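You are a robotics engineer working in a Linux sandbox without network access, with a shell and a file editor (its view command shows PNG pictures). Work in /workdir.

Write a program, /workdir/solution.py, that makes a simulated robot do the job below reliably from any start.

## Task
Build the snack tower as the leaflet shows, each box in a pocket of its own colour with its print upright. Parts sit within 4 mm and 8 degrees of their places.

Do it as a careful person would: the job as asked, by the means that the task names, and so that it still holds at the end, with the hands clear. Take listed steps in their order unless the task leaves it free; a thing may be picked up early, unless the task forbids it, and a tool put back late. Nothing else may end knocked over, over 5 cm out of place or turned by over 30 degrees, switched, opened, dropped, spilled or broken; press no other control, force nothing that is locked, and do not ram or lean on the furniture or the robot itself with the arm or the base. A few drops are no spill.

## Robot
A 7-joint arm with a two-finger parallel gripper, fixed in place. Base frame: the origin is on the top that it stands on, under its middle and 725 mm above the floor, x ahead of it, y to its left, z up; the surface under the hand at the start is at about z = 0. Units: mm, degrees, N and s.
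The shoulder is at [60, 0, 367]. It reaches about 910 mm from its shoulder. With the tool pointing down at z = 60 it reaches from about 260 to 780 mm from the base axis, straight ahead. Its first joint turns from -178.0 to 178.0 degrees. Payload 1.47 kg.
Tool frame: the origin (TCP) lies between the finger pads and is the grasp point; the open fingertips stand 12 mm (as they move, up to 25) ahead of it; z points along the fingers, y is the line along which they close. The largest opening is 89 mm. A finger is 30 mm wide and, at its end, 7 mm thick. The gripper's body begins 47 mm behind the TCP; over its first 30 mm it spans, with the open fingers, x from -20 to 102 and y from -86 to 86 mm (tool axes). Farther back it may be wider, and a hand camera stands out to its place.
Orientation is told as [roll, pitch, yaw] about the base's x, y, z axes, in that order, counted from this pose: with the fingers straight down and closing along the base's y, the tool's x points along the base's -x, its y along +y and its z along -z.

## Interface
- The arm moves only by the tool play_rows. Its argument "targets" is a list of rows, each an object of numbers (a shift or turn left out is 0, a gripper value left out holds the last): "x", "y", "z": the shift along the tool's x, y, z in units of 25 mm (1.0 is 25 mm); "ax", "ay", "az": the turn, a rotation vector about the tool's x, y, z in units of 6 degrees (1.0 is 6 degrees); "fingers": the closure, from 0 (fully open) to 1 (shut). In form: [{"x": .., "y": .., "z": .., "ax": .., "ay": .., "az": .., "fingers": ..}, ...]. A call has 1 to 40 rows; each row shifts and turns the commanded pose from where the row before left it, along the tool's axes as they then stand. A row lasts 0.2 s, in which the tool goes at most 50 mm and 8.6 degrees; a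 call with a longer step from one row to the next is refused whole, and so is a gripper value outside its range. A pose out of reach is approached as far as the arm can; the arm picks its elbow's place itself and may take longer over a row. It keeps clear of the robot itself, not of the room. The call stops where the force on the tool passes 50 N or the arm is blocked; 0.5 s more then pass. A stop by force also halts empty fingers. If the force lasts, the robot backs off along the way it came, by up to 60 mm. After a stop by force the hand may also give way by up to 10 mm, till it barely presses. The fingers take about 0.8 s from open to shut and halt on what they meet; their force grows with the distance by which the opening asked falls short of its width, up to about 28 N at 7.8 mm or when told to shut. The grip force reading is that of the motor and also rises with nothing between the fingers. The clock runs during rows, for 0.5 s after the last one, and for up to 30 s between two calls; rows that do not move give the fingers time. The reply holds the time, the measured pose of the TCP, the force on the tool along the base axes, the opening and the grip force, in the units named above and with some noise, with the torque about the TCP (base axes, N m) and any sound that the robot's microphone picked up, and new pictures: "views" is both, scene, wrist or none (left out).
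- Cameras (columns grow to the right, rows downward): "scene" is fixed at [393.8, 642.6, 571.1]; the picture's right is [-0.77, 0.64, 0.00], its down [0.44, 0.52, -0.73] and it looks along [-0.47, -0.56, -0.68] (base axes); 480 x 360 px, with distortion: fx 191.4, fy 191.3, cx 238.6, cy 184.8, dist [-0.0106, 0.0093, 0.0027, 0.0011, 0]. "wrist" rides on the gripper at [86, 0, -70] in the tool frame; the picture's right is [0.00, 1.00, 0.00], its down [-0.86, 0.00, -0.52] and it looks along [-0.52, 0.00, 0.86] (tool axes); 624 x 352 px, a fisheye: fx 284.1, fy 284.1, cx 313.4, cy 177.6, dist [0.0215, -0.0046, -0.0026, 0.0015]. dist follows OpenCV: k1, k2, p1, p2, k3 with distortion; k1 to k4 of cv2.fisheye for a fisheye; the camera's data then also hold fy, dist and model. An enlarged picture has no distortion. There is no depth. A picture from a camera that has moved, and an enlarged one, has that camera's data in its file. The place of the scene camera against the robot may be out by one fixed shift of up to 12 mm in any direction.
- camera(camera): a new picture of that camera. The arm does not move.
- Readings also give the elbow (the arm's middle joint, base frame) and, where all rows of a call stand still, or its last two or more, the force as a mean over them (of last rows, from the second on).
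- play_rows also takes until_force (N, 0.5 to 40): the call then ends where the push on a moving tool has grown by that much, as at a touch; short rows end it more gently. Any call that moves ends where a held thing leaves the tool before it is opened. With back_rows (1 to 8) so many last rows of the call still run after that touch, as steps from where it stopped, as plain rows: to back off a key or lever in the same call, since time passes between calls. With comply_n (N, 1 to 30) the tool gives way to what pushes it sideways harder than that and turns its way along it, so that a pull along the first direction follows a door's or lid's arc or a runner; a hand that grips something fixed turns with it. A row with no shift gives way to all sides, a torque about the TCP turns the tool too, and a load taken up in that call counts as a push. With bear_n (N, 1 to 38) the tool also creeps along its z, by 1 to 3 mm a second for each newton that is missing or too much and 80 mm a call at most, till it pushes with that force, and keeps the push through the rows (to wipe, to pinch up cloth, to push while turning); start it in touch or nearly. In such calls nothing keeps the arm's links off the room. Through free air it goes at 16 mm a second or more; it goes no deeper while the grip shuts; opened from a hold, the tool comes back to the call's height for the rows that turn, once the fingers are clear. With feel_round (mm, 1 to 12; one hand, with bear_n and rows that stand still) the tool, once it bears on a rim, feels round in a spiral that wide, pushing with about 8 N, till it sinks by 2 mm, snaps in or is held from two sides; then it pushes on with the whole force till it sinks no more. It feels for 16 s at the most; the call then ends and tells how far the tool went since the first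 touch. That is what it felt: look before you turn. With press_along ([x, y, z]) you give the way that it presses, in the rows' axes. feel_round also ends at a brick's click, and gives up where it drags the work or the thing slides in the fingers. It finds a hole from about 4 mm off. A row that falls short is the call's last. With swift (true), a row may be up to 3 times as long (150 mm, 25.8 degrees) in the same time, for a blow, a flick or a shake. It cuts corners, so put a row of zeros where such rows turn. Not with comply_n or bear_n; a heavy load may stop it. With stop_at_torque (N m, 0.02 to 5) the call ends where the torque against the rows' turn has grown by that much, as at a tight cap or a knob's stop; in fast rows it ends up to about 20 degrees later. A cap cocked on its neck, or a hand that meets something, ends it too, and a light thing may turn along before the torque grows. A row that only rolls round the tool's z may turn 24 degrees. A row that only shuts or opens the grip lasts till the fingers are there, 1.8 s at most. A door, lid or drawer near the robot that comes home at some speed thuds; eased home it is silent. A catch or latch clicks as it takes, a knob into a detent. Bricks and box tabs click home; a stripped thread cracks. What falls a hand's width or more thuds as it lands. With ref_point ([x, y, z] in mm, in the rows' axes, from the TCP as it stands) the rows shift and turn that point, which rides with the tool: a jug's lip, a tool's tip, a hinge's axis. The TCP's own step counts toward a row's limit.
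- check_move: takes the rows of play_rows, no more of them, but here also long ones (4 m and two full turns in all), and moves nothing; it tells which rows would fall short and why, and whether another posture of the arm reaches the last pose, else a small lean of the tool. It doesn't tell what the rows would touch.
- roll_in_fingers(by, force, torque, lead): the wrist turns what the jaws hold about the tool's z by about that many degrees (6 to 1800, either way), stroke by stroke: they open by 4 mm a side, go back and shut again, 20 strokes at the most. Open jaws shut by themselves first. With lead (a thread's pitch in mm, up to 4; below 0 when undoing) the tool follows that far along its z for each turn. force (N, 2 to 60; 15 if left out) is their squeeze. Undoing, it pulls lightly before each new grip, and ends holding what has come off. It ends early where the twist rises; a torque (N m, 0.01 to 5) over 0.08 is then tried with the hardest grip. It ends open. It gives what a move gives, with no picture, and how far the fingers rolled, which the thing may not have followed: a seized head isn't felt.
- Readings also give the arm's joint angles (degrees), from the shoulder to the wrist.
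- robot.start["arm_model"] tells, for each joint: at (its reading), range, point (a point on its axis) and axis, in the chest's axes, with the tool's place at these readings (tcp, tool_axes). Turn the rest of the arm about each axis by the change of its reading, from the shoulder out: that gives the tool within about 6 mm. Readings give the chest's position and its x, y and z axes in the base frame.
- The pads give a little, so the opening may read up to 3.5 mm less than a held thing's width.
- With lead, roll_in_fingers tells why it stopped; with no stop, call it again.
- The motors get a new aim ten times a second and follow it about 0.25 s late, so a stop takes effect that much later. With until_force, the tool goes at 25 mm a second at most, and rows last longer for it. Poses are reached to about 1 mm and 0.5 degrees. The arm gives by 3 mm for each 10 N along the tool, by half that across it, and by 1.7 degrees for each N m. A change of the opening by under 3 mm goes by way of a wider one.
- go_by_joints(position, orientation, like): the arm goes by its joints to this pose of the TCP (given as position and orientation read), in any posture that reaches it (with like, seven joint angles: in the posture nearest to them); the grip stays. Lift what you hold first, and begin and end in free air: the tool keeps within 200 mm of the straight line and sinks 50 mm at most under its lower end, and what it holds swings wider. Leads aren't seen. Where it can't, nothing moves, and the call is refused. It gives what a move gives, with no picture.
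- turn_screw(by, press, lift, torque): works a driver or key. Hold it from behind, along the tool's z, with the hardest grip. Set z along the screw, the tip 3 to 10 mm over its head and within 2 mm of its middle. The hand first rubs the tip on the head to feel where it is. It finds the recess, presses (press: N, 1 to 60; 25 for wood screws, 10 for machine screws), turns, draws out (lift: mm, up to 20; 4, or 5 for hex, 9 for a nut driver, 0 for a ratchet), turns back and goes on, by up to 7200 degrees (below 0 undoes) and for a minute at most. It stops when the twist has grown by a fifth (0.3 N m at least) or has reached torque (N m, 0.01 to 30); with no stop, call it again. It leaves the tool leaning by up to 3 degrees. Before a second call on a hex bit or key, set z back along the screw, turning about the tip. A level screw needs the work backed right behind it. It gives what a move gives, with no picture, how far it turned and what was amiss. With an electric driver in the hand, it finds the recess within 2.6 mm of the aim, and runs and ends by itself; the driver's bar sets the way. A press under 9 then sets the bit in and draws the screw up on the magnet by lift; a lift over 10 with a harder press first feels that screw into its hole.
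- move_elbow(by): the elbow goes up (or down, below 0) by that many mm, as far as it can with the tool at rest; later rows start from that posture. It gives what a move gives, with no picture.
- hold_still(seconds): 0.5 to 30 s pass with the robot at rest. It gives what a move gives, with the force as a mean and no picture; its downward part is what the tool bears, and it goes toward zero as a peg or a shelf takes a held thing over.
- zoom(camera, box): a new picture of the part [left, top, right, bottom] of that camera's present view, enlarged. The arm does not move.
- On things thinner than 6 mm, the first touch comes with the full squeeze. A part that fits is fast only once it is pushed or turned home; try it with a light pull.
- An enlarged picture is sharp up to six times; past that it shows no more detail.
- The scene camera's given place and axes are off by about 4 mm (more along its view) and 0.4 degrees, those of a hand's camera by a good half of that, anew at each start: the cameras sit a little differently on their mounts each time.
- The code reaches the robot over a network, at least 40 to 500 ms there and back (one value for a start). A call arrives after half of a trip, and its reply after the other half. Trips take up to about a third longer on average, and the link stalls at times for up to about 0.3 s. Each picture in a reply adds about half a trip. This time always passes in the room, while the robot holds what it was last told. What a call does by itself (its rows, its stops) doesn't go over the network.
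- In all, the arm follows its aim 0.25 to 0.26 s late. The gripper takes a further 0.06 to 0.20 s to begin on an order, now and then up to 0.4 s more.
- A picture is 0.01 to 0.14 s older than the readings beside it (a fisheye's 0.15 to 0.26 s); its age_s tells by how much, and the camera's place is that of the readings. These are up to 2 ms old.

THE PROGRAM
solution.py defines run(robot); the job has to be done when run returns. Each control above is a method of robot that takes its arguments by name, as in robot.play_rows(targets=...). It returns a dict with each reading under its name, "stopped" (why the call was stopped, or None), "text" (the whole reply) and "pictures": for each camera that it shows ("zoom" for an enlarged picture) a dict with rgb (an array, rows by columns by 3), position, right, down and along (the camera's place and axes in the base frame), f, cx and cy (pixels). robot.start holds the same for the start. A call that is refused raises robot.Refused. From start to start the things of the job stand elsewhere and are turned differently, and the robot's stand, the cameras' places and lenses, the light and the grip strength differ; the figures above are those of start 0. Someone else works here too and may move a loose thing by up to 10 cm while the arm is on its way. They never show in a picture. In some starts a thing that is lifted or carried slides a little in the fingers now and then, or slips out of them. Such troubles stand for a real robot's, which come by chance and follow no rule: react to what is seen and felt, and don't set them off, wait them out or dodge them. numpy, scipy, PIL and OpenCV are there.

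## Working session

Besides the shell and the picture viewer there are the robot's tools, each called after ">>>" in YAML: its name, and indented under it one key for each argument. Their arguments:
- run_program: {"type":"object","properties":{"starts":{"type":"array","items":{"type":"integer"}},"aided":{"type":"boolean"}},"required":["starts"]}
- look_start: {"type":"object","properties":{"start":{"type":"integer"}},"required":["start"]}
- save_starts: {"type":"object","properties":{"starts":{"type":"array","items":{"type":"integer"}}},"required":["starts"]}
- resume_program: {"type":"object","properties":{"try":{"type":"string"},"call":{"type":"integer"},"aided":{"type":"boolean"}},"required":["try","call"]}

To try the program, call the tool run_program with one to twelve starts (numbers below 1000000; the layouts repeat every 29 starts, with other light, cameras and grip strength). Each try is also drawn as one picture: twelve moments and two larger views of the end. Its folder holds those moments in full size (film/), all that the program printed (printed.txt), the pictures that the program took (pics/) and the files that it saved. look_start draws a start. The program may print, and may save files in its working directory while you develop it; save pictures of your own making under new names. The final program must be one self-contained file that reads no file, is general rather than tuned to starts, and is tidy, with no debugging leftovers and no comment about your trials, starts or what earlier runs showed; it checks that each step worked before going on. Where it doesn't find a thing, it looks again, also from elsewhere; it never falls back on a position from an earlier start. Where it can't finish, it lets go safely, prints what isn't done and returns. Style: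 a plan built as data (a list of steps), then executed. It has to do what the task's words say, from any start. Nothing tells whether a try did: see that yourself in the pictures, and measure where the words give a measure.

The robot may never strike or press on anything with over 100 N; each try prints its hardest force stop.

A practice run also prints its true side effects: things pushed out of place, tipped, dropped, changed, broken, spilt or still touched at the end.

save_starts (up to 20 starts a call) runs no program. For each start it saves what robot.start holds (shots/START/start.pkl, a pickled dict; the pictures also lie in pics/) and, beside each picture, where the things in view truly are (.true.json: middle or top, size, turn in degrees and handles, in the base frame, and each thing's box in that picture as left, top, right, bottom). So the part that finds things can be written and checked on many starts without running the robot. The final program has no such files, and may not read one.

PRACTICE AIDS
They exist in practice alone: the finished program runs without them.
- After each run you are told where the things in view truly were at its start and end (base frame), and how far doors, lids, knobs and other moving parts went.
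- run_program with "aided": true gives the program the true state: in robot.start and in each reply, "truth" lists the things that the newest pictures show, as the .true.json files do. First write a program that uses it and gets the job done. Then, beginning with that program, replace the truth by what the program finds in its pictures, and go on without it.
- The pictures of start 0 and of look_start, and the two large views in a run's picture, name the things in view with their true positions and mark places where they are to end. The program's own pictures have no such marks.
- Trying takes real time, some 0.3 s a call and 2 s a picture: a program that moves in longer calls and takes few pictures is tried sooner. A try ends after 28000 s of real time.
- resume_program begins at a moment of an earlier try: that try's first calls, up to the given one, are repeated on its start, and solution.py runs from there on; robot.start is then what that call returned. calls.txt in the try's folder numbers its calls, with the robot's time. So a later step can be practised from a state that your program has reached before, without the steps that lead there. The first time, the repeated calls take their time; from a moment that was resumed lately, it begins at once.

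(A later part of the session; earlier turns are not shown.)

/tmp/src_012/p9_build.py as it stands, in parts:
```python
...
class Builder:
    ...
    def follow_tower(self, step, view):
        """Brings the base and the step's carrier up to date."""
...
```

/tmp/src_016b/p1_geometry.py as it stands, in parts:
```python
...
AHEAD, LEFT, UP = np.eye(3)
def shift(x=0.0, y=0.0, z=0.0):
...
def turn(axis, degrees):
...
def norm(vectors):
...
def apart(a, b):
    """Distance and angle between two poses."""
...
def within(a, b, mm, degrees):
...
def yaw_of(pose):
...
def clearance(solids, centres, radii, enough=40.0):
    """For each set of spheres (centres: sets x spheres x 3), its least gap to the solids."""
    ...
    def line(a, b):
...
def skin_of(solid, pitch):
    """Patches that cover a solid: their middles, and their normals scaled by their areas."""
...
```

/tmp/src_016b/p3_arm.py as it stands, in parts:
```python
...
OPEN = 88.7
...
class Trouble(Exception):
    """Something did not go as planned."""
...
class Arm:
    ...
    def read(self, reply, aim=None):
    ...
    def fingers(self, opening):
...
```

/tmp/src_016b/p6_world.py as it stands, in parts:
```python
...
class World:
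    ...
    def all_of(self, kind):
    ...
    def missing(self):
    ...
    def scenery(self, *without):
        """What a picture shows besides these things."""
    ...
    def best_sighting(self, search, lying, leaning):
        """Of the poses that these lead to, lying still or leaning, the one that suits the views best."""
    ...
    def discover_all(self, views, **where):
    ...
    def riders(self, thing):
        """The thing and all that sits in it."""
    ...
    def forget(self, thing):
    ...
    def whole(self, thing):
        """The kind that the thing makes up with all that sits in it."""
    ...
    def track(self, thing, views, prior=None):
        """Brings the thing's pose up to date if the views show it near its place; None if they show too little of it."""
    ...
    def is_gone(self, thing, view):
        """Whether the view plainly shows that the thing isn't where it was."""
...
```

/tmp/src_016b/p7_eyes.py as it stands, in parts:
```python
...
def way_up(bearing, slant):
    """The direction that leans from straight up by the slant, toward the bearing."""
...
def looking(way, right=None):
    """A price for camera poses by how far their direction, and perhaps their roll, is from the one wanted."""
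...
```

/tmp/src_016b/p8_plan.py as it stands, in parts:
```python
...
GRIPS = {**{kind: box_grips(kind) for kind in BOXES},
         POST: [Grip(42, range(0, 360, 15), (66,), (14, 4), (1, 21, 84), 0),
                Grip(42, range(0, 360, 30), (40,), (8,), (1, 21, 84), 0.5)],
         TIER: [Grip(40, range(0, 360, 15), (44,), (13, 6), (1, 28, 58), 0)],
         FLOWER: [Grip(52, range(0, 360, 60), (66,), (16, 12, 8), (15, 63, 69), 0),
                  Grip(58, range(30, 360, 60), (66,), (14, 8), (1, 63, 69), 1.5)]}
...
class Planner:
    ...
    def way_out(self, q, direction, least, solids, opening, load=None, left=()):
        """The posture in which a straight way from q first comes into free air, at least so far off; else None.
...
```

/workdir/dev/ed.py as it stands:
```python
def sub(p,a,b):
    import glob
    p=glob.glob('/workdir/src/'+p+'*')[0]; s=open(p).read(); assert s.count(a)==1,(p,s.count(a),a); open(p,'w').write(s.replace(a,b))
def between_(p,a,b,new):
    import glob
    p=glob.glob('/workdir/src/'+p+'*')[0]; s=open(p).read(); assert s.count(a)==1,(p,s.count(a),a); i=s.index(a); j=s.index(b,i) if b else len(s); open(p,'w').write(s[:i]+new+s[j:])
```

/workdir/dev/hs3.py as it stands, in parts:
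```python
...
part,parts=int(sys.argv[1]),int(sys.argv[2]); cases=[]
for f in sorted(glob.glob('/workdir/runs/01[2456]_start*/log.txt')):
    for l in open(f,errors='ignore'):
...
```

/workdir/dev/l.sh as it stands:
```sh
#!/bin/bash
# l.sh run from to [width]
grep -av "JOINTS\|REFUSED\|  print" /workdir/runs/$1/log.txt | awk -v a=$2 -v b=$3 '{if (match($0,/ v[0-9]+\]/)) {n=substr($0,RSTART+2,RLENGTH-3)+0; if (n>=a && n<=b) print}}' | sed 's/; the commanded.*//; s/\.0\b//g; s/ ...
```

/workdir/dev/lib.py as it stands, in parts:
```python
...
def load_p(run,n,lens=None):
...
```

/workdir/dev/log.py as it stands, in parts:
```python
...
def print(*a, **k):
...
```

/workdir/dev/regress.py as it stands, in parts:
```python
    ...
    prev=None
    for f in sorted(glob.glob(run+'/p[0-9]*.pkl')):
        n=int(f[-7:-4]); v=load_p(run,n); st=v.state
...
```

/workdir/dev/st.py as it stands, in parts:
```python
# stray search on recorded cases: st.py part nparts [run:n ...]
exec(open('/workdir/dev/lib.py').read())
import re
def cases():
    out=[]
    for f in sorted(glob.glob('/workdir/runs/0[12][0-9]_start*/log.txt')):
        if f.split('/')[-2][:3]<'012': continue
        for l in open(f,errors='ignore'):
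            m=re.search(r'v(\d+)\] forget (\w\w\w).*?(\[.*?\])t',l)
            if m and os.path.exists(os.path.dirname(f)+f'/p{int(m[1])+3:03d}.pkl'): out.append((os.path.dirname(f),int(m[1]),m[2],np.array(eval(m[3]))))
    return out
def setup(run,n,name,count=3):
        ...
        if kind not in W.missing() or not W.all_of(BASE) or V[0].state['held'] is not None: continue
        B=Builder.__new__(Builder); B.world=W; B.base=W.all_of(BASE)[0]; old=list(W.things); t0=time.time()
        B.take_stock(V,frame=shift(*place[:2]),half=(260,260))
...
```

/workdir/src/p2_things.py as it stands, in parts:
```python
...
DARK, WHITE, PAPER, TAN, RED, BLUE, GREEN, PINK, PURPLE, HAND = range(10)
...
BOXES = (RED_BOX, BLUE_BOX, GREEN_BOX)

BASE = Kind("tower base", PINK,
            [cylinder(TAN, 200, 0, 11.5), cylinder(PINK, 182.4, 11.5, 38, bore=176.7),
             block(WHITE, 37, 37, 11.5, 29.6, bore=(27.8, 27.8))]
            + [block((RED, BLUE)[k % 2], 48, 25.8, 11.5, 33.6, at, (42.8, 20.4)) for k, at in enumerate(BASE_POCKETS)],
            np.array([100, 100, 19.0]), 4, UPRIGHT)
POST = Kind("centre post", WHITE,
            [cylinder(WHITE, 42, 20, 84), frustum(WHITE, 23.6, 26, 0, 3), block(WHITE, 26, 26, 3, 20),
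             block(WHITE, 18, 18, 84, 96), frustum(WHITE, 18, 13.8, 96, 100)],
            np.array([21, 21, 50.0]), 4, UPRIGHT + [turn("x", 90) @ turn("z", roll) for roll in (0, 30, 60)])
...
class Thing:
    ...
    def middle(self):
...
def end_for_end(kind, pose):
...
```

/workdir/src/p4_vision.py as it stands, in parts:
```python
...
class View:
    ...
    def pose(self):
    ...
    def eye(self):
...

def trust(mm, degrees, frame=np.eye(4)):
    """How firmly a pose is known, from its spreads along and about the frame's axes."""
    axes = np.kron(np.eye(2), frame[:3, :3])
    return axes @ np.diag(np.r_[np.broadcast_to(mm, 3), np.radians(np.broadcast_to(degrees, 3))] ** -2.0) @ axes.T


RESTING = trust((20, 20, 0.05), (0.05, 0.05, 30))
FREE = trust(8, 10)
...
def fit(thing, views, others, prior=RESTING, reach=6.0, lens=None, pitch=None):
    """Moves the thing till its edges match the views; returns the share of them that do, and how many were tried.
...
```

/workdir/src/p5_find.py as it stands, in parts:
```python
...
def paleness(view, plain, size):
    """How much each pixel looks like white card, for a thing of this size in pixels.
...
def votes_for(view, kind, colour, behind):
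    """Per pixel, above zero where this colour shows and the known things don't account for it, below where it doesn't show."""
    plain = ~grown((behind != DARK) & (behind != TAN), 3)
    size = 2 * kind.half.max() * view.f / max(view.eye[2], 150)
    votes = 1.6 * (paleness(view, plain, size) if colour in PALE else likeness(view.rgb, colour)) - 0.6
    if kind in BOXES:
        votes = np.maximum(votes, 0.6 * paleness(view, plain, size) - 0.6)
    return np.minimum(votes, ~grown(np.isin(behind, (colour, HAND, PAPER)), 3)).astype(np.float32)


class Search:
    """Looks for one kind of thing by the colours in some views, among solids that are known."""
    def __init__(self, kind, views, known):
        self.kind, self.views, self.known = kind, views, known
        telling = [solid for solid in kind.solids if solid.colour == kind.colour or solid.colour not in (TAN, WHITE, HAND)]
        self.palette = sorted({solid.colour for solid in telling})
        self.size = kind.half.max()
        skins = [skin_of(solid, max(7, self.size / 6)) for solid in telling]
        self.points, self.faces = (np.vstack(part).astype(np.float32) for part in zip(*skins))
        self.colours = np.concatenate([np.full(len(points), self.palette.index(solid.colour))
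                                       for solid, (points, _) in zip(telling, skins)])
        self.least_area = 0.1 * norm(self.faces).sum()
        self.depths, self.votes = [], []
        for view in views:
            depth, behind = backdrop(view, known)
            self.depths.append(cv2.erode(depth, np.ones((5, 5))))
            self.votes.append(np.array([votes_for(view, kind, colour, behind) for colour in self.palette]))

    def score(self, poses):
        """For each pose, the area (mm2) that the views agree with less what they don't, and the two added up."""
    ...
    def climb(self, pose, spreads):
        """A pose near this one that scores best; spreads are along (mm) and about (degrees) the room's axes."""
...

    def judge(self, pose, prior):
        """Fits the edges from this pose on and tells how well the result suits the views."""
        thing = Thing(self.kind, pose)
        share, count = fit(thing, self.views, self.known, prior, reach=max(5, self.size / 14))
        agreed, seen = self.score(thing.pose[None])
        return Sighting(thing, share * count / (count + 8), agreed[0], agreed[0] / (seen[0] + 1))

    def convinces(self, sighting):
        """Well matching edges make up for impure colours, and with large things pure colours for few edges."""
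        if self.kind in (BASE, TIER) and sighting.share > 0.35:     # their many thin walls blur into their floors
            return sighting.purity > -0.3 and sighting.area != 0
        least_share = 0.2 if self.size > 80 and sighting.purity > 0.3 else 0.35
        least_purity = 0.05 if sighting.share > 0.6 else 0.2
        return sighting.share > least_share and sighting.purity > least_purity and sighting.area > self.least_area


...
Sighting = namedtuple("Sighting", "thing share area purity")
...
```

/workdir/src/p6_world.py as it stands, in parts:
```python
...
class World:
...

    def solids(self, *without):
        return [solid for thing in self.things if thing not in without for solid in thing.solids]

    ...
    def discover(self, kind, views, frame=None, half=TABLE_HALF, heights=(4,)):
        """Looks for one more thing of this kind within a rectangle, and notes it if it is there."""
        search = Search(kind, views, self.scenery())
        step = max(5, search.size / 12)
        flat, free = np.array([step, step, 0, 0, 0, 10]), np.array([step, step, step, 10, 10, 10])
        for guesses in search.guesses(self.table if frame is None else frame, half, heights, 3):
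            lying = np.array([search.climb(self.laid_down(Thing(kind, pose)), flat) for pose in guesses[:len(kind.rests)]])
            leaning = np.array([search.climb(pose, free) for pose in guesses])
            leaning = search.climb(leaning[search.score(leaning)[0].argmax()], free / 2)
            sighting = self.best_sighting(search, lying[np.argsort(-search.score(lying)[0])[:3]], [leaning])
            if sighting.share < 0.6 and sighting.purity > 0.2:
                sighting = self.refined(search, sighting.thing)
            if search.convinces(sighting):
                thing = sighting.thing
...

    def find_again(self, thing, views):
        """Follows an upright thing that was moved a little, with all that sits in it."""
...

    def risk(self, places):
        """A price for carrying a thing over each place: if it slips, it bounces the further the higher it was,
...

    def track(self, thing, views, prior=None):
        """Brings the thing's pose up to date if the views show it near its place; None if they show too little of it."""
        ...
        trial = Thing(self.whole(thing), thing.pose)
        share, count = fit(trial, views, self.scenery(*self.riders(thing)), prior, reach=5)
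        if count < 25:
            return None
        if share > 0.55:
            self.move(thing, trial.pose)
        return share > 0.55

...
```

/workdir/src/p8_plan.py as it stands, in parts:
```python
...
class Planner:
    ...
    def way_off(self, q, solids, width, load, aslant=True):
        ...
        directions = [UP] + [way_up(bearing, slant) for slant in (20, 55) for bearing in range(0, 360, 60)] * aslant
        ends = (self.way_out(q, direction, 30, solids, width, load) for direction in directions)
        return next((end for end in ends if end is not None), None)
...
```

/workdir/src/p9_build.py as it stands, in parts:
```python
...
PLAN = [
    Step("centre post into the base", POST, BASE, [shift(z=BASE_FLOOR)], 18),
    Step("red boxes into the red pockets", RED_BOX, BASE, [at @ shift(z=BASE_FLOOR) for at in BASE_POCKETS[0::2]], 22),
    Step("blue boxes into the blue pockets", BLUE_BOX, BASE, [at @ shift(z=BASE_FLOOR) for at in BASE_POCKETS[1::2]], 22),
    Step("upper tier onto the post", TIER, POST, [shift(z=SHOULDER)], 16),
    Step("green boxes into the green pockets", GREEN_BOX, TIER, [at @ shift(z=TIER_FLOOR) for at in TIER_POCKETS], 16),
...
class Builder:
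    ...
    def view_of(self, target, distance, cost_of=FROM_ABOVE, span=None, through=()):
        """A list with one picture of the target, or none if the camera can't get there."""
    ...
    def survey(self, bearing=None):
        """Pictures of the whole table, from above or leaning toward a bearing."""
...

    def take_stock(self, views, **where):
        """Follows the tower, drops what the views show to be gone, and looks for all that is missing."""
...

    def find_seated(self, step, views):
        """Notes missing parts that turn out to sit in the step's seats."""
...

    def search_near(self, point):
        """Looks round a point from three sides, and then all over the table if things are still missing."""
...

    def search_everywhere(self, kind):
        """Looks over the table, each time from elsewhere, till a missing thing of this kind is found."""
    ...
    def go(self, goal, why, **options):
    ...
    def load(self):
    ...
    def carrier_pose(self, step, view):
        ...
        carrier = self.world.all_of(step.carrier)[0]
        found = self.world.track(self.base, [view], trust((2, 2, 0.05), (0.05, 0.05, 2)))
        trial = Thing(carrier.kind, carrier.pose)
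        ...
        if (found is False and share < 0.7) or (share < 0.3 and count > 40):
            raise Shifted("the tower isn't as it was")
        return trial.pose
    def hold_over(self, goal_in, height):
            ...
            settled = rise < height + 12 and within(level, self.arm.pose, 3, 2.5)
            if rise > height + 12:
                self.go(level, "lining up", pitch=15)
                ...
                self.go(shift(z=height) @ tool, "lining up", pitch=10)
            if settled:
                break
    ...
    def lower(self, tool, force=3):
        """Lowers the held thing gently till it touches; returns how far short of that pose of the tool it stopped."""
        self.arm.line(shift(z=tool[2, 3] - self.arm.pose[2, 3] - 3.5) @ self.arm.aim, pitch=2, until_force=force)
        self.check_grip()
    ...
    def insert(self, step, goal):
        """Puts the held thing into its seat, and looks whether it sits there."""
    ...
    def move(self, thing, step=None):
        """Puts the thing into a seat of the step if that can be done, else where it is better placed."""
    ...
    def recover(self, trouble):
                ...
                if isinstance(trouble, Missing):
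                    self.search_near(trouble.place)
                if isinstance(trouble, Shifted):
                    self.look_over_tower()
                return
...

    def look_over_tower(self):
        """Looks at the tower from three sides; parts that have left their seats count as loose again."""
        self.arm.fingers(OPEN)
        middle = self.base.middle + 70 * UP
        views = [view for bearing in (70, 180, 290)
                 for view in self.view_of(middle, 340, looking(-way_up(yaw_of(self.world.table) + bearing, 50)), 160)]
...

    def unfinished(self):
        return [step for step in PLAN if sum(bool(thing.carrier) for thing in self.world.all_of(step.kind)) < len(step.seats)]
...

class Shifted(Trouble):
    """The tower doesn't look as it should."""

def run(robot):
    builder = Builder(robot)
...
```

```bash
cd /workdir; ls /tmp/bash_jobs.1000/720cc2314397; pgrep -af st.py; sort /tmp/a0 /tmp/a1 | sed 's/  */ /g; s/_start/_/' > /tmp/st_0; wc -l /tmp/st_0; grep -v "flat e[0-3]/[0-3] \[ 0.[789]" /tmp/st_0 | cut -c1-150 | head -120
```

```text
pid
rc
stderr
stdout
waiter
113 /tmp/st_0
012_14:100 upp [(1, 125, 0)] L e1/1 [ 0.13 823.79 0.16] L e37/33 [ 0.13 823.79 0.16] BAD 39s
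012_14:95 upp [(2, 125, 0)] L e2/0 [ 0.19 85.68 0.01] ['red wafer box', 'blue wafer box'] 41s
012_14:98 blu [(69, 52, 0), (68, 52, 0), (68, 52, 0), (68, 52, 0)] seated e52/0 BAD seated e0/0 L e97/35 [ 0.17 2930.42 0.88] BAD 34s
012_14:98 red [(68, 52, 0), (69, 52, 0), (68, 52, 0), (67, 52, 0), (67, 52, 0), (67, 52, 0)] seated e0/0 seated e51/0 BAD L e88/86 [ 0.12 861.76 0.18]
012_1:93 flo [(275, 14, 70)] flat e3/0 [ 0.67 3831.76 0.71] 5s
012_5:45 blu [(371, 12, 90)] NONE BAD 10s
012_5:60 blu [(139, 9, 90), (371, 12, 90)] flat e1/0 [0. 0. 0.] 11s
012_6:99 flo [(258, 22, 70)] flat e1/0 [ 0.67 3880.75 0.71] 5s
012_7:103 gre [(50, 132, 0), (52, 132, 0)] L e51/0 [ 0.38 2699.09 0.72] BAD L e1/1 [ 0.38 2699.09 0.72] L e252/71 [ 0.38 2699.09 0.72] BAD 38s
012_7:109 gre [(50, 132, 0), (52, 132, 0)] L e51/0 [ 0.13 2403.62 0.4 ] BAD L e1/1 [ 0.13 2403.62 0.4 ] 38s
012_7:114 gre [(50, 132, 0), (52, 132, 0)] L e78/86 [ 0.12 2782.09 0.46] BAD seated e116/0 BAD L e51/0 [ 0.12 2782.09 0.46] BAD 34s
012_7:119 gre [(50, 132, 0), (52, 132, 0), (52, 132, 0)] L e51/0 [ 0.06 467.91 0.05] BAD ['blue wafer box'] 39s
012_7:122 blu [(68, 52, 0), (68, 52, 0)] seated e52/0 BAD L e99/0 [ 0.15 2418.99 0.89] BAD L e84/2 [ 0.15 2418.99 0.89] BAD ['red wafer box', 'green m
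012_7:123 gre [(50, 132, 0), (52, 132, 0), (52, 132, 0)] flat e104/90 [ 0.03 1228.12 0.16] BAD L e79/37 [ 0.03 1228.12 0.16] BAD L e51/0 [ 0.03 1228.1
012_7:126 blu [(68, 52, 0), (69, 52, 0), (68, 52, 0)] L e99/0 [ 0.15 2135.73 0.79] BAD 33s
012_7:127 gre [(50, 132, 0), (52, 132, 0), (52, 132, 0)] L e51/1 [ 0.07 1400.86 0.19] BAD L e123/85 [ 0.07 1400.86 0.19] BAD 42s
012_7:131 gre [(50, 132, 0), (52, 132, 0), (52, 132, 0)] L e51/1 [ 0.05 1147.18 0.15] BAD flat e1/0 [ 0.05 1147.18 0.15] ['red wafer box'] 39s
012_7:134 red [(68, 52, 0), (67, 52, 0), (68, 52, 0)] L e99/0 [ 0.25 3844.65 0.92] BAD 33s
012_7:135 gre [(50, 132, 0), (52, 132, 0), (52, 132, 0)] L e51/0 [ 0.08 2186.9 0.33] BAD flat e120/90 [ 0.08 2186.9 0.33] BAD L e1/0 [ 0.08 2186.9 0.3
012_7:140 gre [(50, 132, 0), (52, 132, 0), (52, 132, 0)] L e51/0 [ 0.09 2397.59 0.38] BAD L e1/1 [ 0.09 2397.59 0.38] 38s
012_7:145 gre [(50, 132, 0), (52, 132, 0), (52, 132, 0)] L e51/0 [ 0.07 864.72 0.11] BAD 44s
012_7:149 gre [(50, 132, 0), (52, 132, 0), (52, 132, 0)] L e51/0 [ 0.12 3512.83 0.62] BAD 45s
012_7:99 blu [(69, 52, 0)] L e99/0 [ 0.32 3797.06 0.9 ] BAD ['blue wafer box', 'blue wafer box'] 32s
012_7:99 cen [(1, 62, 0)] L e63/0 [ 0.17 3484.57 1. ] BAD ['blue wafer box', 'blue wafer box'] 32s
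012_7:99 red [(67, 52, 0), (68, 52, 0)] L e100/0 [ 0.44 3145.69 0.86] BAD L e123/77 [ 0.44 3145.69 0.86] BAD ['blue wafer box', 'blue wafer box'] 34s
012_7:99 red [(67, 52, 0), (68, 52, 0)] L e96/13 [ 0.18 4090.7 0.91] BAD ['blue wafer box', 'blue wafer box'] 30s
014_11:61 red [(264, 25, 90)] L e1/0 [ 0.94 3758.78 0.74] 5s
014_21:65 red [(163, 15, 94)] L e1/0 [ 0.86 5621.67 0.82] 4s
014_23:171 cen [(44, 52, 73)] L e5/16 [ 0.39 8088.43 0.86] BAD 7s
014_23:20 cen [(44, 52, 73)] L e1/1 [ 0.74 8488.29 0.99] 8s
014_26:32 red [(400, 24, 80)] L e1/1 [ 0.65 6536.96 0.87] 4s
014_26:68 blu [(303, 52, 14)] L e1/0 [ 0.93 5144.5 0.89] 3s
014_28:110 flo [(185, 14, 70)] flat e2/0 [ 0.69 4362.76 0.79] 5s
014_5:18 cen [(0, 62, 0)] seated e0/0 3s
015_29:38 red [(383, 25, 90)] L e2/0 [ 0.93 6664.22 0.9 ] 4s
015_29:44 red [(383, 25, 90)] L e1/0 [ 0.91 4727.23 0.83] 3s
015_39:88 gre [(176, 9, 90)] flat e1/0 [ 0.62 3684.75 0.86] 4s
015_42:39 red [(546, 9, 90)] flat e1/0 [ 0.62 6641.55 0.91] 3s
015_47:16 cen [(556, 50, 0)] L e1044/5 [ 0.56 160.76 0.72] BAD 17s
015_53:46 red [(380, 13, 90)] flat e115/90 [ 0.61 4842.47 0.78] BAD L e2/1 [ 0.61 4842.47 0.78] 4s
015_53:55 red [(439, 9, 90)] flat e1/0 [ 0.64 6542.8 0.88] 3s
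016_30:108 flo [(273, 14, 70)] flat e2/0 [ 0.65 3882.43 0.71] 4s
016_30:48 blu [(146, 9, 90)] flat e1/0 [ 0.63 5273.06 0.82] 5s
016_33:107 gre [(50, 136, 9)] NONE BAD 10s
016_33:119 gre [(50, 136, 10)] NONE BAD 9s
016_33:132 gre [(51, 132, 0)] seated e1/0 4s
016_33:82 gre [(56, 129, 4)] NONE BAD 13s
016_34:44 red [(171, 25, 83)] L e1/0 [ 0.9 4805.96 0.88] 4s
016_35:17 cen [(386, 21, 90)] L e95/6 [ 0.68 12580.37 0.99] BAD flat e0/0 [ 0.68 12580.37 0.99] ['blue wafer box'] 7s
016_35:23 cen [(246, 21, 90)] flat e0/0 [ 0.67 10142.44 0.99] 4s
016_36:123 gre [(379, 36, 0), (312, 53, 1), (353, 36, 0)] L e0/4 [ 0.68 2994. 0.91] 7s
016_36:128 gre [(379, 36, 0), (312, 53, 1), (354, 36, 0)] L e1/0 [ 0.68 3083.19 0.88] 7s
016_36:135 gre [(379, 36, 0), (312, 53, 1), (354, 36, 0)] flat e9/0 [ 0.36 2443.98 0.81] BAD 7s
016_36:141 gre [(440, 36, 0), (371, 51, 13), (415, 39, 9)] L e1/1 [ 0.77 2941.32 0.92] 7s
016_36:147 gre [(461, 9, 90), (373, 36, 0), (307, 51, 14), (330, 47, 48)] L e2/1 [ 0.88 3284.98 0.89] 7s
016_36:153 gre [(461, 9, 90), (372, 36, 0), (306, 51, 14), (330, 47, 48)] L e1/0 [ 0.9 3606.13 0.88] 6s
016_36:160 gre [(462, 9, 90), (349, 36, 0), (395, 19, 90), (440, 9, 90)] flat e8/0 [ 0.36 2463.07 0.74] BAD 6s
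016_36:164 gre [(461, 9, 90), (350, 36, 0), (394, 19, 90), (439, 9, 90)] flat e27/0 [ 0.37 3566.12 0.69] BAD 4s
016_36:180 gre [(461, 9, 90), (315, 36, 0), (392, 9, 90), (51, 172, 0)] L e125/78 [ 0.5 384.06 0.57] BAD 12s
016_36:180 gre [(461, 9, 90), (315, 36, 0), (392, 9, 90), (51, 172, 0)] L e132/31 [ 0.43 523.51 0.45] BAD 10s
016_36:42 red [(131, 28, 74)] L e5/0 [ 0.75 3660.22 0.84] BAD 4s
016_36:98 gre [(475, 13, 83)] L e2/0 [ 0.89 3971.61 0.88] 2s
016_40:122 gre [(351, 26, 90)] L e2/0 [ 0.79 3096.87 0.96] 3s
016_40:22 red [(67, 52, 0)] seated e1/0 4s
016_41:58 blu [(47, 58, 42)] L e14/10 [ 0.64 1115.43 0.62] BAD 5s
016_41:79 blu [(46, 58, 43), (193, 20, 77)] L e1/0 [ 0.55 1185.74 0.45] L e4/9 [ 0.55 1185.74 0.45] BAD 6s
016_41:96 blu [(46, 58, 43), (475, 20, 90)] flat e0/0 [0.02 0. 0. ] 10s
016_45:17 cen [(2, 62, 0)] seated e2/0 2s
016_46:27 red [(254, 24, 84)] L e1/0 [ 0.94 4645.28 0.86] 4s
016_46:65 blu [(262, 25, 90)] L e1/1 [ 0.78 3862.53 0.76] 3s
016_48:17 cen [(1, 62, 0)] seated e1/0 3s
016_48:32 red [(53, 65, 41)] NONE BAD 11s
016_48:50 red [(53, 65, 41)] NONE BAD 10s
016_48:95 upp [(370, 43, 4)] L e1/0 [ 0.83 9454.48 0.51] 3s
```

```bash
cd /workdir; python3 dev/v.py 016_start33 83 84 85 016_start48 33 34 35 012_start5 46 47; OMP_NUM_THREADS=1 python3 - <<'E'
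exec(open('/workdir/dev/st.py').read().split("if __name__")[0])
for run,n,name in (('016_start33',82,'gre'),('016_start48',32,'red'),('012_start5',45,'blu')):
    V,W,kind,T=setup('/workdir/runs/'+run,n,name); print(T, W.all_of(BASE)[0].middle, V[0].f, V[0].size)
    print([ (t['name'],t['centre'],t['tilt']) for t in V[0].truth if 'tier' in t['name']])
E
```

```text
[{'name': 'green mint box', 'centre': [393.0, -329.0, 129.0], 'size': [36.0, 18.0, 56.0], 'yaw': 84.0, 'tilt': 4, 'foot_top_z': [101.0, 158.0]}] [ 337.37 -322.4    19.42] 314.9 [624 624]
[('upper tier', [343.0, -323.0, 125.0], 4)]
[{'name': 'red wafer box', 'centre': [394.0, 321.0, 65.0], 'size': [40.0, 18.0, 80.0], 'yaw': 116.0, 'tilt': 41, 'foot_top_z': [23.0, 106.0]}] [360.78 278.92  19.2 ] 314.9 [624 624]
[('upper tier', [703.0, 389.0, 37.0], 0)]
[{'name': 'blue wafer box', 'centre': [635.0, -81.0, 12.0], 'size': [40.0, 18.0, 80.0], 'yaw': -128.0, 'tilt': 90, 'foot_top_z': [3.0, 21.0]}] [ 321.43 -280.69   19.17] 314.9 [624 624]
[('upper tier', [438.0, -618.0, 37.0], 0)]
```

View /tmp/m.png

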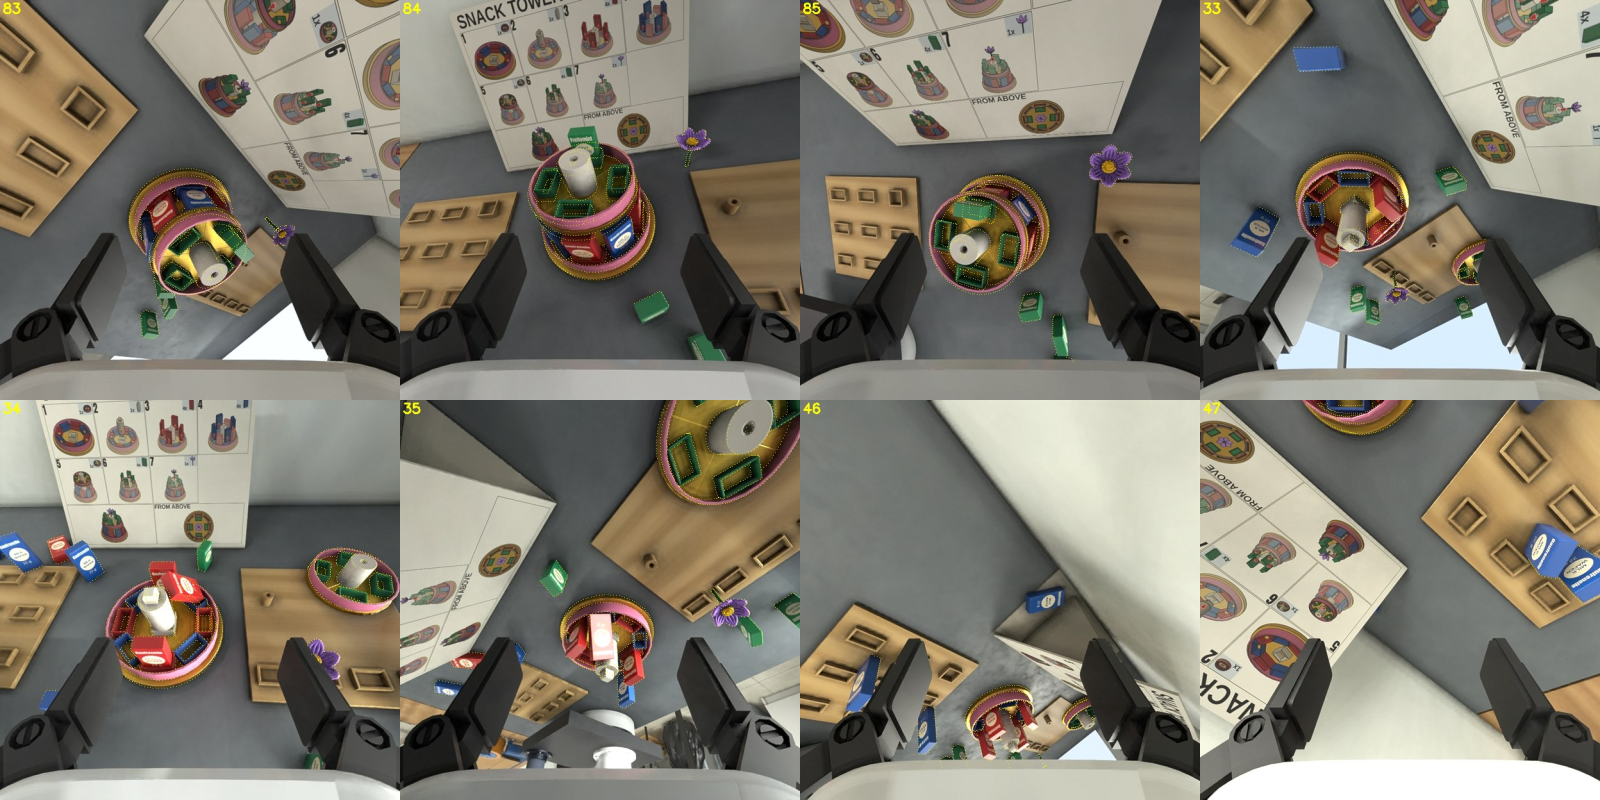

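```bash
cd /workdir; grep -a FINAL runs/016_start33/log.txt; OMP_NUM_THREADS=1 python3 - <<'E'
exec(open('/workdir/dev/lib.py').read())
# lean of tier over time in all runs
for run in sorted(glob.glob('runs/01[2456]_start*')):
    L=[]
    for f in sorted(glob.glob(run+'/p[0-9]*.pkl'))[60:]:
        p=pickle.load(open(f,'rb')); T={t['name']:t for t in p['truth'] or []}
        if 'upper tier' in T and 'tower base' in T and abs(T['upper tier']['centre'][2]-125)<3:
            d=norm(np.subtract(T['upper tier']['centre'],T['tower base']['centre'])[:2])
            if d<20 and (d>2.9 or T['upper tier']['tilt']>1): L.append(f"{f[-7:-4]}:{d:.0f}/{T['upper tier']['tilt']}")
    if L: print(run,*L)
E
```

```text
[1233s v148] FINAL cen0.0/0/0 red0.7/0/0 red1.6/0/0 red0.7/0/0 red0.7/0/0 blu1.1/0/0 blu1.5/0/0 blu1.1/0/0 blu1.1/0/0 upp1.0/0/0 gre2.1/0/0 gre2.0/0/0 gre0.6/0/0 gre1.4/0/0 flo1.4/0/0
runs/012_start7 094:0/2
runs/016_start33 083:7/4 084:7/4 085:7/4 086:7/4 087:7/4 088:16/6 101:14/5 113:14/5 125:12/5
runs/016_start36 109:11/4 122:6/3 188:11/4
```

```bash
cd /workdir; dev/l.sh 016_start36 104 118 130 | grep -v "lower short"; OMP_NUM_THREADS=1 python3 - <<'E'
exec(open('/workdir/dev/lib.py').read())
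for run,ns in (('016_start33',(83,87,88,89,91,95,101,103,113,125,128,130,133)),('016_start36',(108,109,110,111,112))):
    for n in ns:
        v=load_p('runs/'+run,n); print(run,n,[(t['name'][:3],t['centre'],t['tilt']) for t in v.truth if t['name'][:3] in ('upp','tow','cen')])
E
```

```text
[v104]   track green [678, -14, 9]t90 True [0.97, 73] moved [1.8, 0.6]  ERR[-0.8, 1.2, 0] tilt90/90 yaw-0.6
[v105]   hold [0.97, 44] d [-2.6, -0.2, 0.6] [1.4, 0.5, -1.3] w 36.9  ERR[-0.9, 0.8, -0.4] tilt1.3/5 yaw-4.3
[v106]   hold [1, 44] d [-0, 0.2, 0.4] [1.6, -0.6, 0.8] w 36.9  ERR[-0.6, 0.6, -1.1] tilt1.4/6 yaw-2.6
[v107]   track green [321, -367, 28]t0 True [1, 110] moved [0, 0]  ERR[1.5, -0.1, 0] tilt0/0 yaw-0.5
[v107] PLAN green [321, -367, 28]t0 cost 1.3 w18 lean 0/0 to [510, -16, 104] t0 0.3s
[v108]   track green [321, -367, 28]t0 True [1, 110] moved [0.3, 0.2]  ERR[1.7, -0.2, 0] tilt0/0 yaw-0.3
[v109]   hold [0.98, 58] d [0.4, -0.2, -0.1] [-0.8, 0.5, -1.1] w 17.9  ERR[0.4, 0.6, 0.1] tilt1.2/2 yaw0.9
[v109]   track tower [475, 21, 19]t0 False [0.5, 448] moved [0, 0]  ERR[-0.2, -0.5, 0] tilt0/0 yaw0.3
[v109] TROUBLE the tower isn't as it was
[v110]   hold [1, 75] d [-0, 0.8, -0.7] [-0.5, 0, 0.8] w 17.9  ERR[1.1, 0.1, 0.4] tilt0.6/1 yaw0.4
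[v111]   hold [1, 74] d [-0.1, -0.1, 0] [-0, 0.1, -0.5] w 17.6  ERR[1.4, 0.3, 0.7] tilt0.1/1 yaw0.4
[v114]   track tower [476, 21, 19]t0 True [0.84, 1465] moved [1.4, 0.3]  ERR[1, 0.3, 0] tilt0.1/0 yaw-0
[v114] forget green [440, 58, 132]t0
[v115]   track green [660, -418, 9]t90 True [1, 92] moved [0.1, 0.1]  ERR[0.8, -0.1, -4] tilt90/83 yaw0.3
[v116]   track green [661, -418, 9]t90 True [0.92, 73] moved [1.3, 1.1]  ERR[2.2, -0.2, -4] tilt90/83 yaw-1.2
[v116] PLAN green [661, -418, 9]t90 cost 15.8 w36 lean 39/51 to [440, 58, 104] t0 5.2s
[v117]   track green [658, -425, 9]t90 True [0.88, 41] moved [5.8, 7.8]  ERR[-1, -6.9, -4] tilt90/83 yaw-9
[v117] TROUBLE the green mint box has shifted
[v118]   track green [441, -342, 28]t0 True [1, 73] moved [0, 0.1]  ERR[1.5, -0, 0] tilt0/0 yaw-0.3
[v118] PLAN green [441, -342, 28]t0 cost 1.4 w36 lean 0/0 to [440, 58, 104] t0 0.4s
016_start33 83 [('tow', [336.0, -322.0, 19.0], 0), ('cen', [339.0, -322.0, 63.0], 4), ('upp', [343.0, -323.0, 125.0], 4)]
016_start33 87 [('tow', [336.0, -322.0, 19.0], 0), ('cen', [339.0, -322.0, 63.0], 4), ('upp', [343.0, -323.0, 125.0], 4)]
016_start33 88 [('tow', [340.0, -316.0, 19.0], 0), ('cen', [341.0, -309.0, 64.0], 10), ('upp', [342.0, -300.0, 127.0], 6)]
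016_start33 89 [('tow', [341.0, -316.0, 19.0], 0), ('cen', [341.0, -316.0, 62.0], 0), ('upp', [341.0, -316.0, 125.0], 0)]
016_start33 91 [('tow', [341.0, -316.0, 19.0], 0), ('cen', [341.0, -316.0, 62.0], 0), ('upp', [341.0, -316.0, 125.0], 0)]
016_start33 95 [('tow', [341.0, -316.0, 19.0], 0), ('cen', [341.0, -316.0, 62.0], 0), ('upp', [341.0, -316.0, 125.0], 0)]
016_start33 101 [('tow', [344.0, -305.0, 19.0], 0), ('cen', [344.0, -299.0, 64.0], 9), ('upp', [343.0, -291.0, 127.0], 5)]
016_start33 103 [('tow', [344.0, -305.0, 19.0], 0), ('cen', [344.0, -305.0, 62.0], 0), ('upp', [344.0, -305.0, 125.0], 0)]
016_start33 113 [('tow', [347.0, -297.0, 19.0], 0), ('cen', [347.0, -291.0, 64.0], 9), ('upp', [346.0, -283.0, 127.0], 5)]
016_start33 125 [('tow', [347.0, -297.0, 19.0], 0), ('cen', [343.0, -299.0, 63.0], 7), ('upp', [336.0, -302.0, 127.0], 5)]
016_start33 128 [('tow', [347.0, -297.0, 19.0], 0), ('cen', [347.0, -297.0, 62.0], 0), ('upp', [347.0, -298.0, 125.0], 0)]
016_start33 130 [('tow', [347.0, -297.0, 19.0], 0), ('cen', [347.0, -297.0, 62.0], 0), ('upp', [347.0, -298.0, 125.0], 0)]
016_start33 133 [('tow', [347.0, -297.0, 19.0], 0), ('cen', [347.0, -297.0, 62.0], 0), ('upp', [347.0, -298.0, 125.0], 0)]
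016_start36 108 [('tow', [475.0, 21.0, 19.0], 0), ('cen', [475.0, 22.0, 62.0], 0), ('upp', [476.0, 22.0, 125.0], 0)]
016_start36 109 [('tow', [475.0, 21.0, 19.0], 0), ('cen', [472.0, 25.0, 63.0], 7), ('upp', [468.0, 30.0, 126.0], 4)]
016_start36 110 [('tow', [475.0, 21.0, 19.0], 0), ('cen', [476.0, 21.0, 62.0], 0), ('upp', [475.0, 22.0, 125.0], 0)]
016_start36 111 [('tow', [475.0, 21.0, 19.0], 0), ('cen', [476.0, 21.0, 62.0], 0), ('upp', [475.0, 22.0, 125.0], 0)]
016_start36 112 [('tow', [475.0, 21.0, 19.0], 0), ('cen', [476.0, 21.0, 62.0], 0), ('upp', [475.0, 22.0, 125.0], 0)]
```

```bash
cd /workdir; python3 - <<'E'
import sys; sys.path.insert(0,'dev')
from ed import *
# --- label in the colour search, both ends, tumbling search
between_('p5','        telling = [solid','        self.depths, self.votes = [], []','''        telling = [solid for solid in kind.solids if solid.colour == kind.colour or solid.colour not in (TAN, WHITE, HAND) or kind in BOXES]
        self.palette = sorted({solid.colour for solid in telling})
        self.size = kind.half.max()
        skins = [skin_of(solid, max(7, self.size / 6)) for solid in telling]
        points, faces = (np.vstack(part).astype(np.float32) for part in zip(*skins))
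        colours = np.concatenate([np.full(len(skin[0]), self.palette.index(solid.colour)) for solid, skin in zip(telling, skins)])
        outside = clearance(telling, points[:, None], np.zeros(1)) > -0.01
        self.points, self.faces, self.colours = points[outside], faces[outside], colours[outside]
        self.least_area = 0.1 * norm(self.faces).sum()
''')
between_('p5','    def judge(self, pose, prior):','    def convinces','''    def tumbled(self, middle, count=4):
        """The best few of all the poses, however tilted, that have their middle near this one."""
        random = np.random.default_rng(0)
        poses = np.tile(np.eye(4), (4000, 1, 1))
        poses[:, :3, :3] = Rotation.from_quat(random.normal(0, 1, (len(poses), 4))).as_matrix()
        poses[:, :3, 3] = middle + random.normal(0, self.size / 4, (len(poses), 3))
        poses = poses @ shift(z=-self.kind.half[2])
        scores = np.concatenate([self.score(part)[0] for part in np.array_split(poses, 8)])
        poses = np.array([self.climb(pose, np.array([7, 7, 7, 12, 12, 12])) for pose in poses[np.argsort(-scores)[:3 * count]]])
        return [self.climb(pose, np.array([3, 3, 3, 6, 6, 6])) for pose in poses[np.argsort(-self.score(poses)[0])[:count]]]

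    def judge(self, pose, prior):
        """Fits the edges from this pose on, a box's also end for end, and tells how well the result suits the views."""
        things = [Thing(self.kind, start) for start in [pose] + [end_for_end(self.kind, pose)] * (self.kind in BOXES)]
        fits = [fit(thing, self.views, self.known, prior, reach=max(5, self.size / 14)) for thing in things]
        best = int(fits[-1][0] > fits[0][0] + 0.03)
        (share, count), (agreed, seen) = fits[best], self.score(things[best].pose[None])
        return Sighting(things[best], share * count / (count + 8), agreed[0], agreed[0] / (seen[0] + 1))

''')
sub('p5','''    if kind in BOXES:
        votes = np.maximum(votes, 0.6 * paleness(view, plain, size) - 0.6)''','''    if kind in BOXES and colour != WHITE:      # print or glare
        votes = np.maximum(votes, 0.6 * paleness(view, plain, size) - 0.6)''')
sub('p6','''            if sighting.share < 0.6 and sighting.purity > 0.2:
''','''            if sighting.share < 0.7 and sighting.area > 0.2 * search.least_area and kind in GRIPS:
                sighting = self.best_sighting(search, [sighting.thing.pose], [sighting.thing.pose] + search.tumbled(sighting.thing.middle))
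            if sighting.share < 0.6 and sighting.purity > 0.2:
''')
# --- following the tower
between_('p6','    def find_again(self, thing, views):','    def risk','''    def follow_tower(self, views, prior=None):
        """Tracks the base with all that is on it; the post may also have come to lean in its socket, or stood up again."""
        base = self.all_of(BASE)[0]
        found = self.track(base, views, prior, least=0.75)
        if found is False:
            for post in self.all_of(POST):
                if post.carrier and len(self.riders(post)) > 1:
                    self.track(post, views, trust((0.7, 0.7, 0.3), (4, 4, 2), lever=70 * UP), reach=9, least=0.7)
            found = self.track(base, views, prior)
        return found

    def find_again(self, thing, views):
        """Follows an upright thing that was moved a little, with all that sits in it."""
        search = Search(self.whole(thing), views, self.scenery(*self.riders(thing)))
        poses = [search.climb(guesses[0], np.array([6, 6, 0, 0, 0, 8]))
                 for guesses in search.guesses(shift(*thing.pose[:2, 3]), (160, 160), (0,), 1)]
        best = max((search.judge(pose @ turn("z", yaw), RESTING) for pose in poses for yaw in range(0, 360, 45)),
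                   key=lambda sighting: sighting.share - apart(sighting.thing.pose, thing.pose)[1] / 900)
        if best.share > 0.45:
            self.move(thing, best.thing.pose)

''')
sub('p6','def track(self, thing, views, prior=None):','def track(self, thing, views, prior=None, reach=5, least=0.55):')
sub('p6','self.scenery(*self.riders(thing)), prior, reach=5)','self.scenery(*self.riders(thing)), prior, reach)')
sub('p6','''        if share > 0.55:
            self.move(thing, trial.pose)
        return share > 0.55''','''        if share > least:
            self.move(thing, trial.pose)
        return share > least''')
sub('p6','''    def solids(self, *without):''','''    def lacks_parts(self):
        return any(kind in GRIPS for kind in self.missing())

    def solids(self, *without):''')
between_('p4','def trust(mm','RESTING =','''def trust(mm, degrees, frame=np.eye(4), lever=np.zeros(3)):
    """How firmly a pose is known, from its spreads along and about the frame's axes; lever: from the pivot to its middle."""
    axes = np.kron(np.eye(2), frame[:3, :3])
    axes[3:, :3] = np.cross(lever, np.eye(3)) @ frame[:3, :3]
    return axes @ np.diag(np.r_[np.broadcast_to(mm, 3), np.radians(np.broadcast_to(degrees, 3))] ** -2.0) @ axes.T


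''')
E
OMP_NUM_THREADS=1 python3 - <<'E'
exec(open('/workdir/dev/lib.py').read())
T=trust(0.1,10,lever=70*UP); w=np.array([0,0.05,0]); d=np.r_[np.cross(w,70*UP),w]; print(d@T@d, (d*(-1,-1,-1,1,1,1))@T@(d*(-1,-1,-1,1,1,1)))
E
```

```text
0.0820701587501899 4900.08207015875
```

```bash
cd /workdir; python3 - <<'E'
import sys; sys.path.insert(0,'dev')
from ed import *
between_('p9','    def take_stock(self, views, **where):','    def find_seated','''    def views_round(self, target, distance, slant, span=None):
        """Pictures of the target from three sides, which differ from one time to the next."""
        first = yaw_of(self.world.table) + 180 + self.arm.random.uniform(-25, 25)
        self.arm.fingers(OPEN)
        return [view for bearing in (-110, 0, 110)
                for view in self.view_of(target, distance, looking(-way_up(first + bearing, slant)), span)]

    def tower_views(self):
        return self.views_round(self.base.middle + 70 * UP, 340, 50, 160)

    def take_stock(self, views, **where):
        """Follows the tower, drops what the views show to be gone, and looks for all that is missing."""
        world = self.world
        if not views:
            raise Trouble("the camera can't get to where it would see")
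        if world.follow_tower(views) is False:
            views = views + self.tower_views()
            if world.follow_tower(views) is False:
                world.find_again(self.base, views)
        for thing in [thing for step in PLAN[::-1] for thing in world.all_of(step.kind)]:
            if sum(world.is_gone(thing, view) for view in views) >= min(2, len(views)):
                world.forget(thing)
        for heights in ((4,), (4, 35, 95)):
            for step in PLAN:
                self.find_seated(step, views)
            world.discover_all(views, heights=heights, **where)

''')
between_('p9','    def search_near(self, point):','    def search_everywhere','''    def search_from(self, point):
        """Looks for missing parts round a point, then on the tower, then all over the table."""
        point = point * (1, 1, 0)
        views = self.views_round(point, 400, 30)
        self.take_stock(views, frame=shift(*point), half=(260, 260))
        if self.world.lacks_parts():
            self.take_stock(views + self.tower_views())
        if self.world.lacks_parts():
            self.take_stock(self.survey())

''')
sub('p9','self.search_near(trouble.place)','self.search_from(trouble.place)')
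between_('p9','    def look_over_tower(self):','    def unfinished','''    def look_over_tower(self):
        """Parts that have left their seats count as loose again."""
        self.take_stock(self.tower_views())

''')
sub('p9','found = self.world.track(self.base, [view], trust((2, 2, 0.05), (0.05, 0.05, 2)))','found = self.world.follow_tower([view], trust((2, 2, 0.05), (0.05, 0.05, 2)))')
between_('p9','            if rise > height + 12:','            if settled:','''            for pose in (level, shift(z=height + 6) @ tool) if rise > height + 12 else (shift(z=height) @ tool,):
                if not self.arm.line(pose, pitch=10, until_force=5) and (self.arm.reply["stopped"] or not within(self.arm.pose, pose, 8, 4)):
                    raise Shifted(f"the {self.held.kind.name} can't be brought over its place")
''')
sub('p9','shift(z=tool[2, 3] - self.arm.pose[2, 3] - 3.5) @ self.arm.aim, pitch=2','shift(z=tool[2, 3] - self.arm.pose[2, 3] - 22) @ self.arm.aim, pitch=2')
sub('p8','''        ends = (self.way_out(q, direction, 30, solids, width, load) for direction in directions)''','''        least = 100 if self.world.lacks_parts() and not aslant else 30      # a missing part might stand in the way
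        ends = (self.way_out(q, direction, least, solids, width, load) for direction in directions)''')
E
grep -n "def go" -A5 src/p9*; grep -n "self.go(" src/p9*; grep -ah "lower short" runs/015_start*/log.txt | sed 's/.*short //; s/ off.*//' | sort -n | awk '{a[NR]=$1} END{for(i=1;i<=NR;i+=int(NR/25)) printf "%s ",a[i]}'; for d in runs/015_start*; do grep -a "lower short" $d/log.txt | tail -1; done
```

```text
222:    def go(self, goal, why, **options):
223-        self.arm.line(goal, **options)
224-        if self.arm.reply["stopped"] or not within(self.arm.pose, goal, 8, 4):
225-            raise Trouble(f"{why}: {self.arm.reply['stopped'] or 'the arm fell short'}")
226-
227-    def take(self, thing, move):
256:        self.go(shift(*rise) @ self.arm.aim, "lifting", pitch=15)
346:            self.go(shift(z=3) @ self.arm.aim, "raising")
360:        self.go(arm.aim @ shift(z=-distance), "drawing back", pitch=12)
370:            self.go(shift(z=step.depth + 10 + tool[2, 3] - self.arm.pose[2, 3]) @ self.arm.aim, "backing out", pitch=10)
-3.2 -1.9 -1.5 -1.1 -0.9 -0.7 -0.6 -0.5 -0.4 -0.3 -0.1 -0.1 0.0 0.1 0.2 0.3 0.5 0.6 0.7 1.0 8.2 14.1 14.3 15.4 19.4 20.2 21.1 [861s v103]   lower short 1.1 off [-0.0, 0.3] F [1.0, -0.5, -0.2]
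[1030s v107]   lower short 0.3 off [0.3, -0.5] F [-0.1, -0.5, -0.3]
[959s v102]   lower short 0.4 off [0.4, 0.0] F [0.4, -0.3, 1.2]
[954s v102]   lower short 0.2 off [0.3, -1.5] F [-0.4, 0.3, 0.7]
[784s v97]   lower short -0.5 off [0.5, 0.5] F [0.0, 0.2, 1.0]
[928s v100]   lower short 1.0 off [1.7, -0.4] F [-0.8, 0.8, 7.7]
[875s v101]   lower short 0.5 off [0.6, -0.3] F [-0.4, 0.5, 0.8]
[813s v101]   lower short 0.4 off [1.2, 0.5] F [-0.7, 1.3, -0.3]
[896s v96]   lower short -0.0 off [-0.6, -0.8] F [-0.1, 0.1, 1.5]
[908s v117]   lower short 0.8 off [0.9, -0.0] F [-0.8, -0.7, -0.2]
[871s v107]   lower short 0.8 off [-1.1, -0.7] F [-0.5, -0.2, 1.8]
```

```bash
cd /workdir; python3 - <<'E'
import sys; sys.path.insert(0,'dev')
from ed import *
between_('p9','                if not self.arm.line(pose, pitch=10, until_force=5) and','            if settled:','''                self.go(pose, "lining up", pitch=10, until_force=5)
''')
sub('p9','raise Shifted("the tower','raise Trouble("the tower')
sub('p9','''                if isinstance(trouble, Shifted):
''','''                else:
''')
between_('p9','class Shifted(Trouble):','def run(robot)','')
E
sed -i "s/if m and os.path.exists/if m and re.search(f'v{m[1]}\\\\] TROUBLE',txt) and not re.search('012_start7|012_start14|016_start36',f) and os.path.exists/; s/        for l in open(f,errors='ignore'):/        txt=open(f,errors='ignore').read()\n        for l in txt.split('\\\\n'):/; s/B.base=W.all_of(BASE)\[0\];/B.base=W.all_of(BASE)[0]; B.tower_views=lambda:[];/" dev/st.py; sed -n 4,13p dev/st.py
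export OMP_NUM_THREADS=1; time (timeout 550 python3 dev/st.py 0 2 >/tmp/a0 & timeout 550 python3 dev/st.py 1 2 >/tmp/a1; wait); sort /tmp/a0 /tmp/a1 | sed 's/  */ /g; s/_start/_/' > /tmp/st_1; wc -l /tmp/st_1; grep -v "flat e[0-3]/[0-3] \[ 0.[789]\|L e[0-2]/[0-2] \[ 0.[89]" /tmp/st_1 | cut -c1-150
```

```text
def cases():
    out=[]
    for f in sorted(glob.glob('/workdir/runs/0[12][0-9]_start*/log.txt')):
        if f.split('/')[-2][:3]<'012': continue
        txt=open(f,errors='ignore').read()
        for l in txt.split('\n'):
            m=re.search(r'v(\d+)\] forget (\w\w\w).*?(\[.*?\])t',l)
            if m and re.search(f'v{m[1]}\] TROUBLE',txt) and not re.search('012_start7|012_start14|016_start36',f) and os.path.exists(os.path.dirname(f)+f'/p{int(m[1])+3:03d}.pkl'): out.append((os.path.dirname(f),int(m[1]),m[2],np.array(eval(m[3]))))
    return out
def setup(run,n,name,count=3):
74 /tmp/st_1
012_1:93 flo [(275, 14, 70)] flat e3/0 [ 0.67 2699.84 0.78] 7s
012_5:45 blu [(371, 12, 90)] NONE BAD 19s
012_5:60 blu [(139, 9, 90), (371, 12, 90)] flat e1/0 [0. 0. 0.] 16s
012_5:70 blu [(573, 9, 90), (273, 12, 90)] flat e1/0 [ 0.35 822.02 0.39] 25s
012_6:99 flo [(258, 22, 70)] flat e1/0 [ 0.66 2877.68 0.78] 7s
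014_23:171 cen [(44, 52, 73)] L e11/9 [ 0.39 4791.95 0.94] BAD 20s
014_23:20 cen [(44, 52, 73)] NONE BAD 28s
014_28:110 flo [(185, 14, 70)] flat e2/0 [ 0.69 2685.69 0.79] 8s
014_5:18 cen [(0, 62, 0)] seated e0/0 4s
015_47:16 cen [(556, 50, 0)] L e1044/5 [0.26 0. 0. ] BAD 13s
016_30:108 flo [(273, 14, 70)] flat e2/0 [ 0.65 2660.42 0.76] 7s
016_33:107 gre [(50, 136, 9)] L e3/2 [ 0.76 802.21 0.76] 12s
016_33:119 gre [(50, 136, 10)] NONE BAD 13s
016_33:132 gre [(51, 132, 0)] seated e1/0 6s
016_33:82 gre [(57, 129, 4)] seated e1/1 7s
016_35:17 cen [(386, 21, 90)] L e95/6 [ 0.68 5774.79 0.99] BAD flat e0/0 [ 0.68 5774.79 0.99] ['blue wafer box'] 11s
016_35:23 cen [(246, 21, 90)] flat e0/0 [ 0.67 4255.5 0.98] 7s
016_40:22 red [(67, 52, 0)] seated e1/0 6s
016_41:96 blu [(46, 58, 43), (475, 20, 90)] flat e0/0 [ 0.26 -18.61 -0.11] 14s
016_45:17 cen [(2, 62, 0)] seated e2/0 4s
016_48:17 cen [(1, 62, 0)] seated e1/0 4s
016_48:32 red [(53, 65, 41)] NONE BAD 20s
016_48:50 red [(53, 65, 41)] NONE BAD 23s/workdir/dev/st.py:11: SyntaxWarning: invalid escape sequence '\]'
  if m and re.search(f'v{m[1]}\] TROUBLE',txt) and not re.search('012_start7|012_start14|016_start36',f) and os.path.exists(os.path.dirname(f)+f'/p{int(m[1])+3:03d}.pkl'): out.append((os.path.dirname(f),int(m[1]),m[2],np.array(eval(m[3]))))
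/workdir/dev/st.py:11: SyntaxWarning: invalid escape sequence '\]'
  if m and re.search(f'v{m[1]}\] TROUBLE',txt) and not re.search('012_start7|012_start14|016_start36',f) and os.path.exists(os.path.dirname(f)+f'/p{int(m[1])+3:03d}.pkl'): out.append((os.path.dirname(f),int(m[1]),m[2],np.array(eval(m[3]))))

real	4m58.086s
user	9m28.582s
sys	0m8.127s
```

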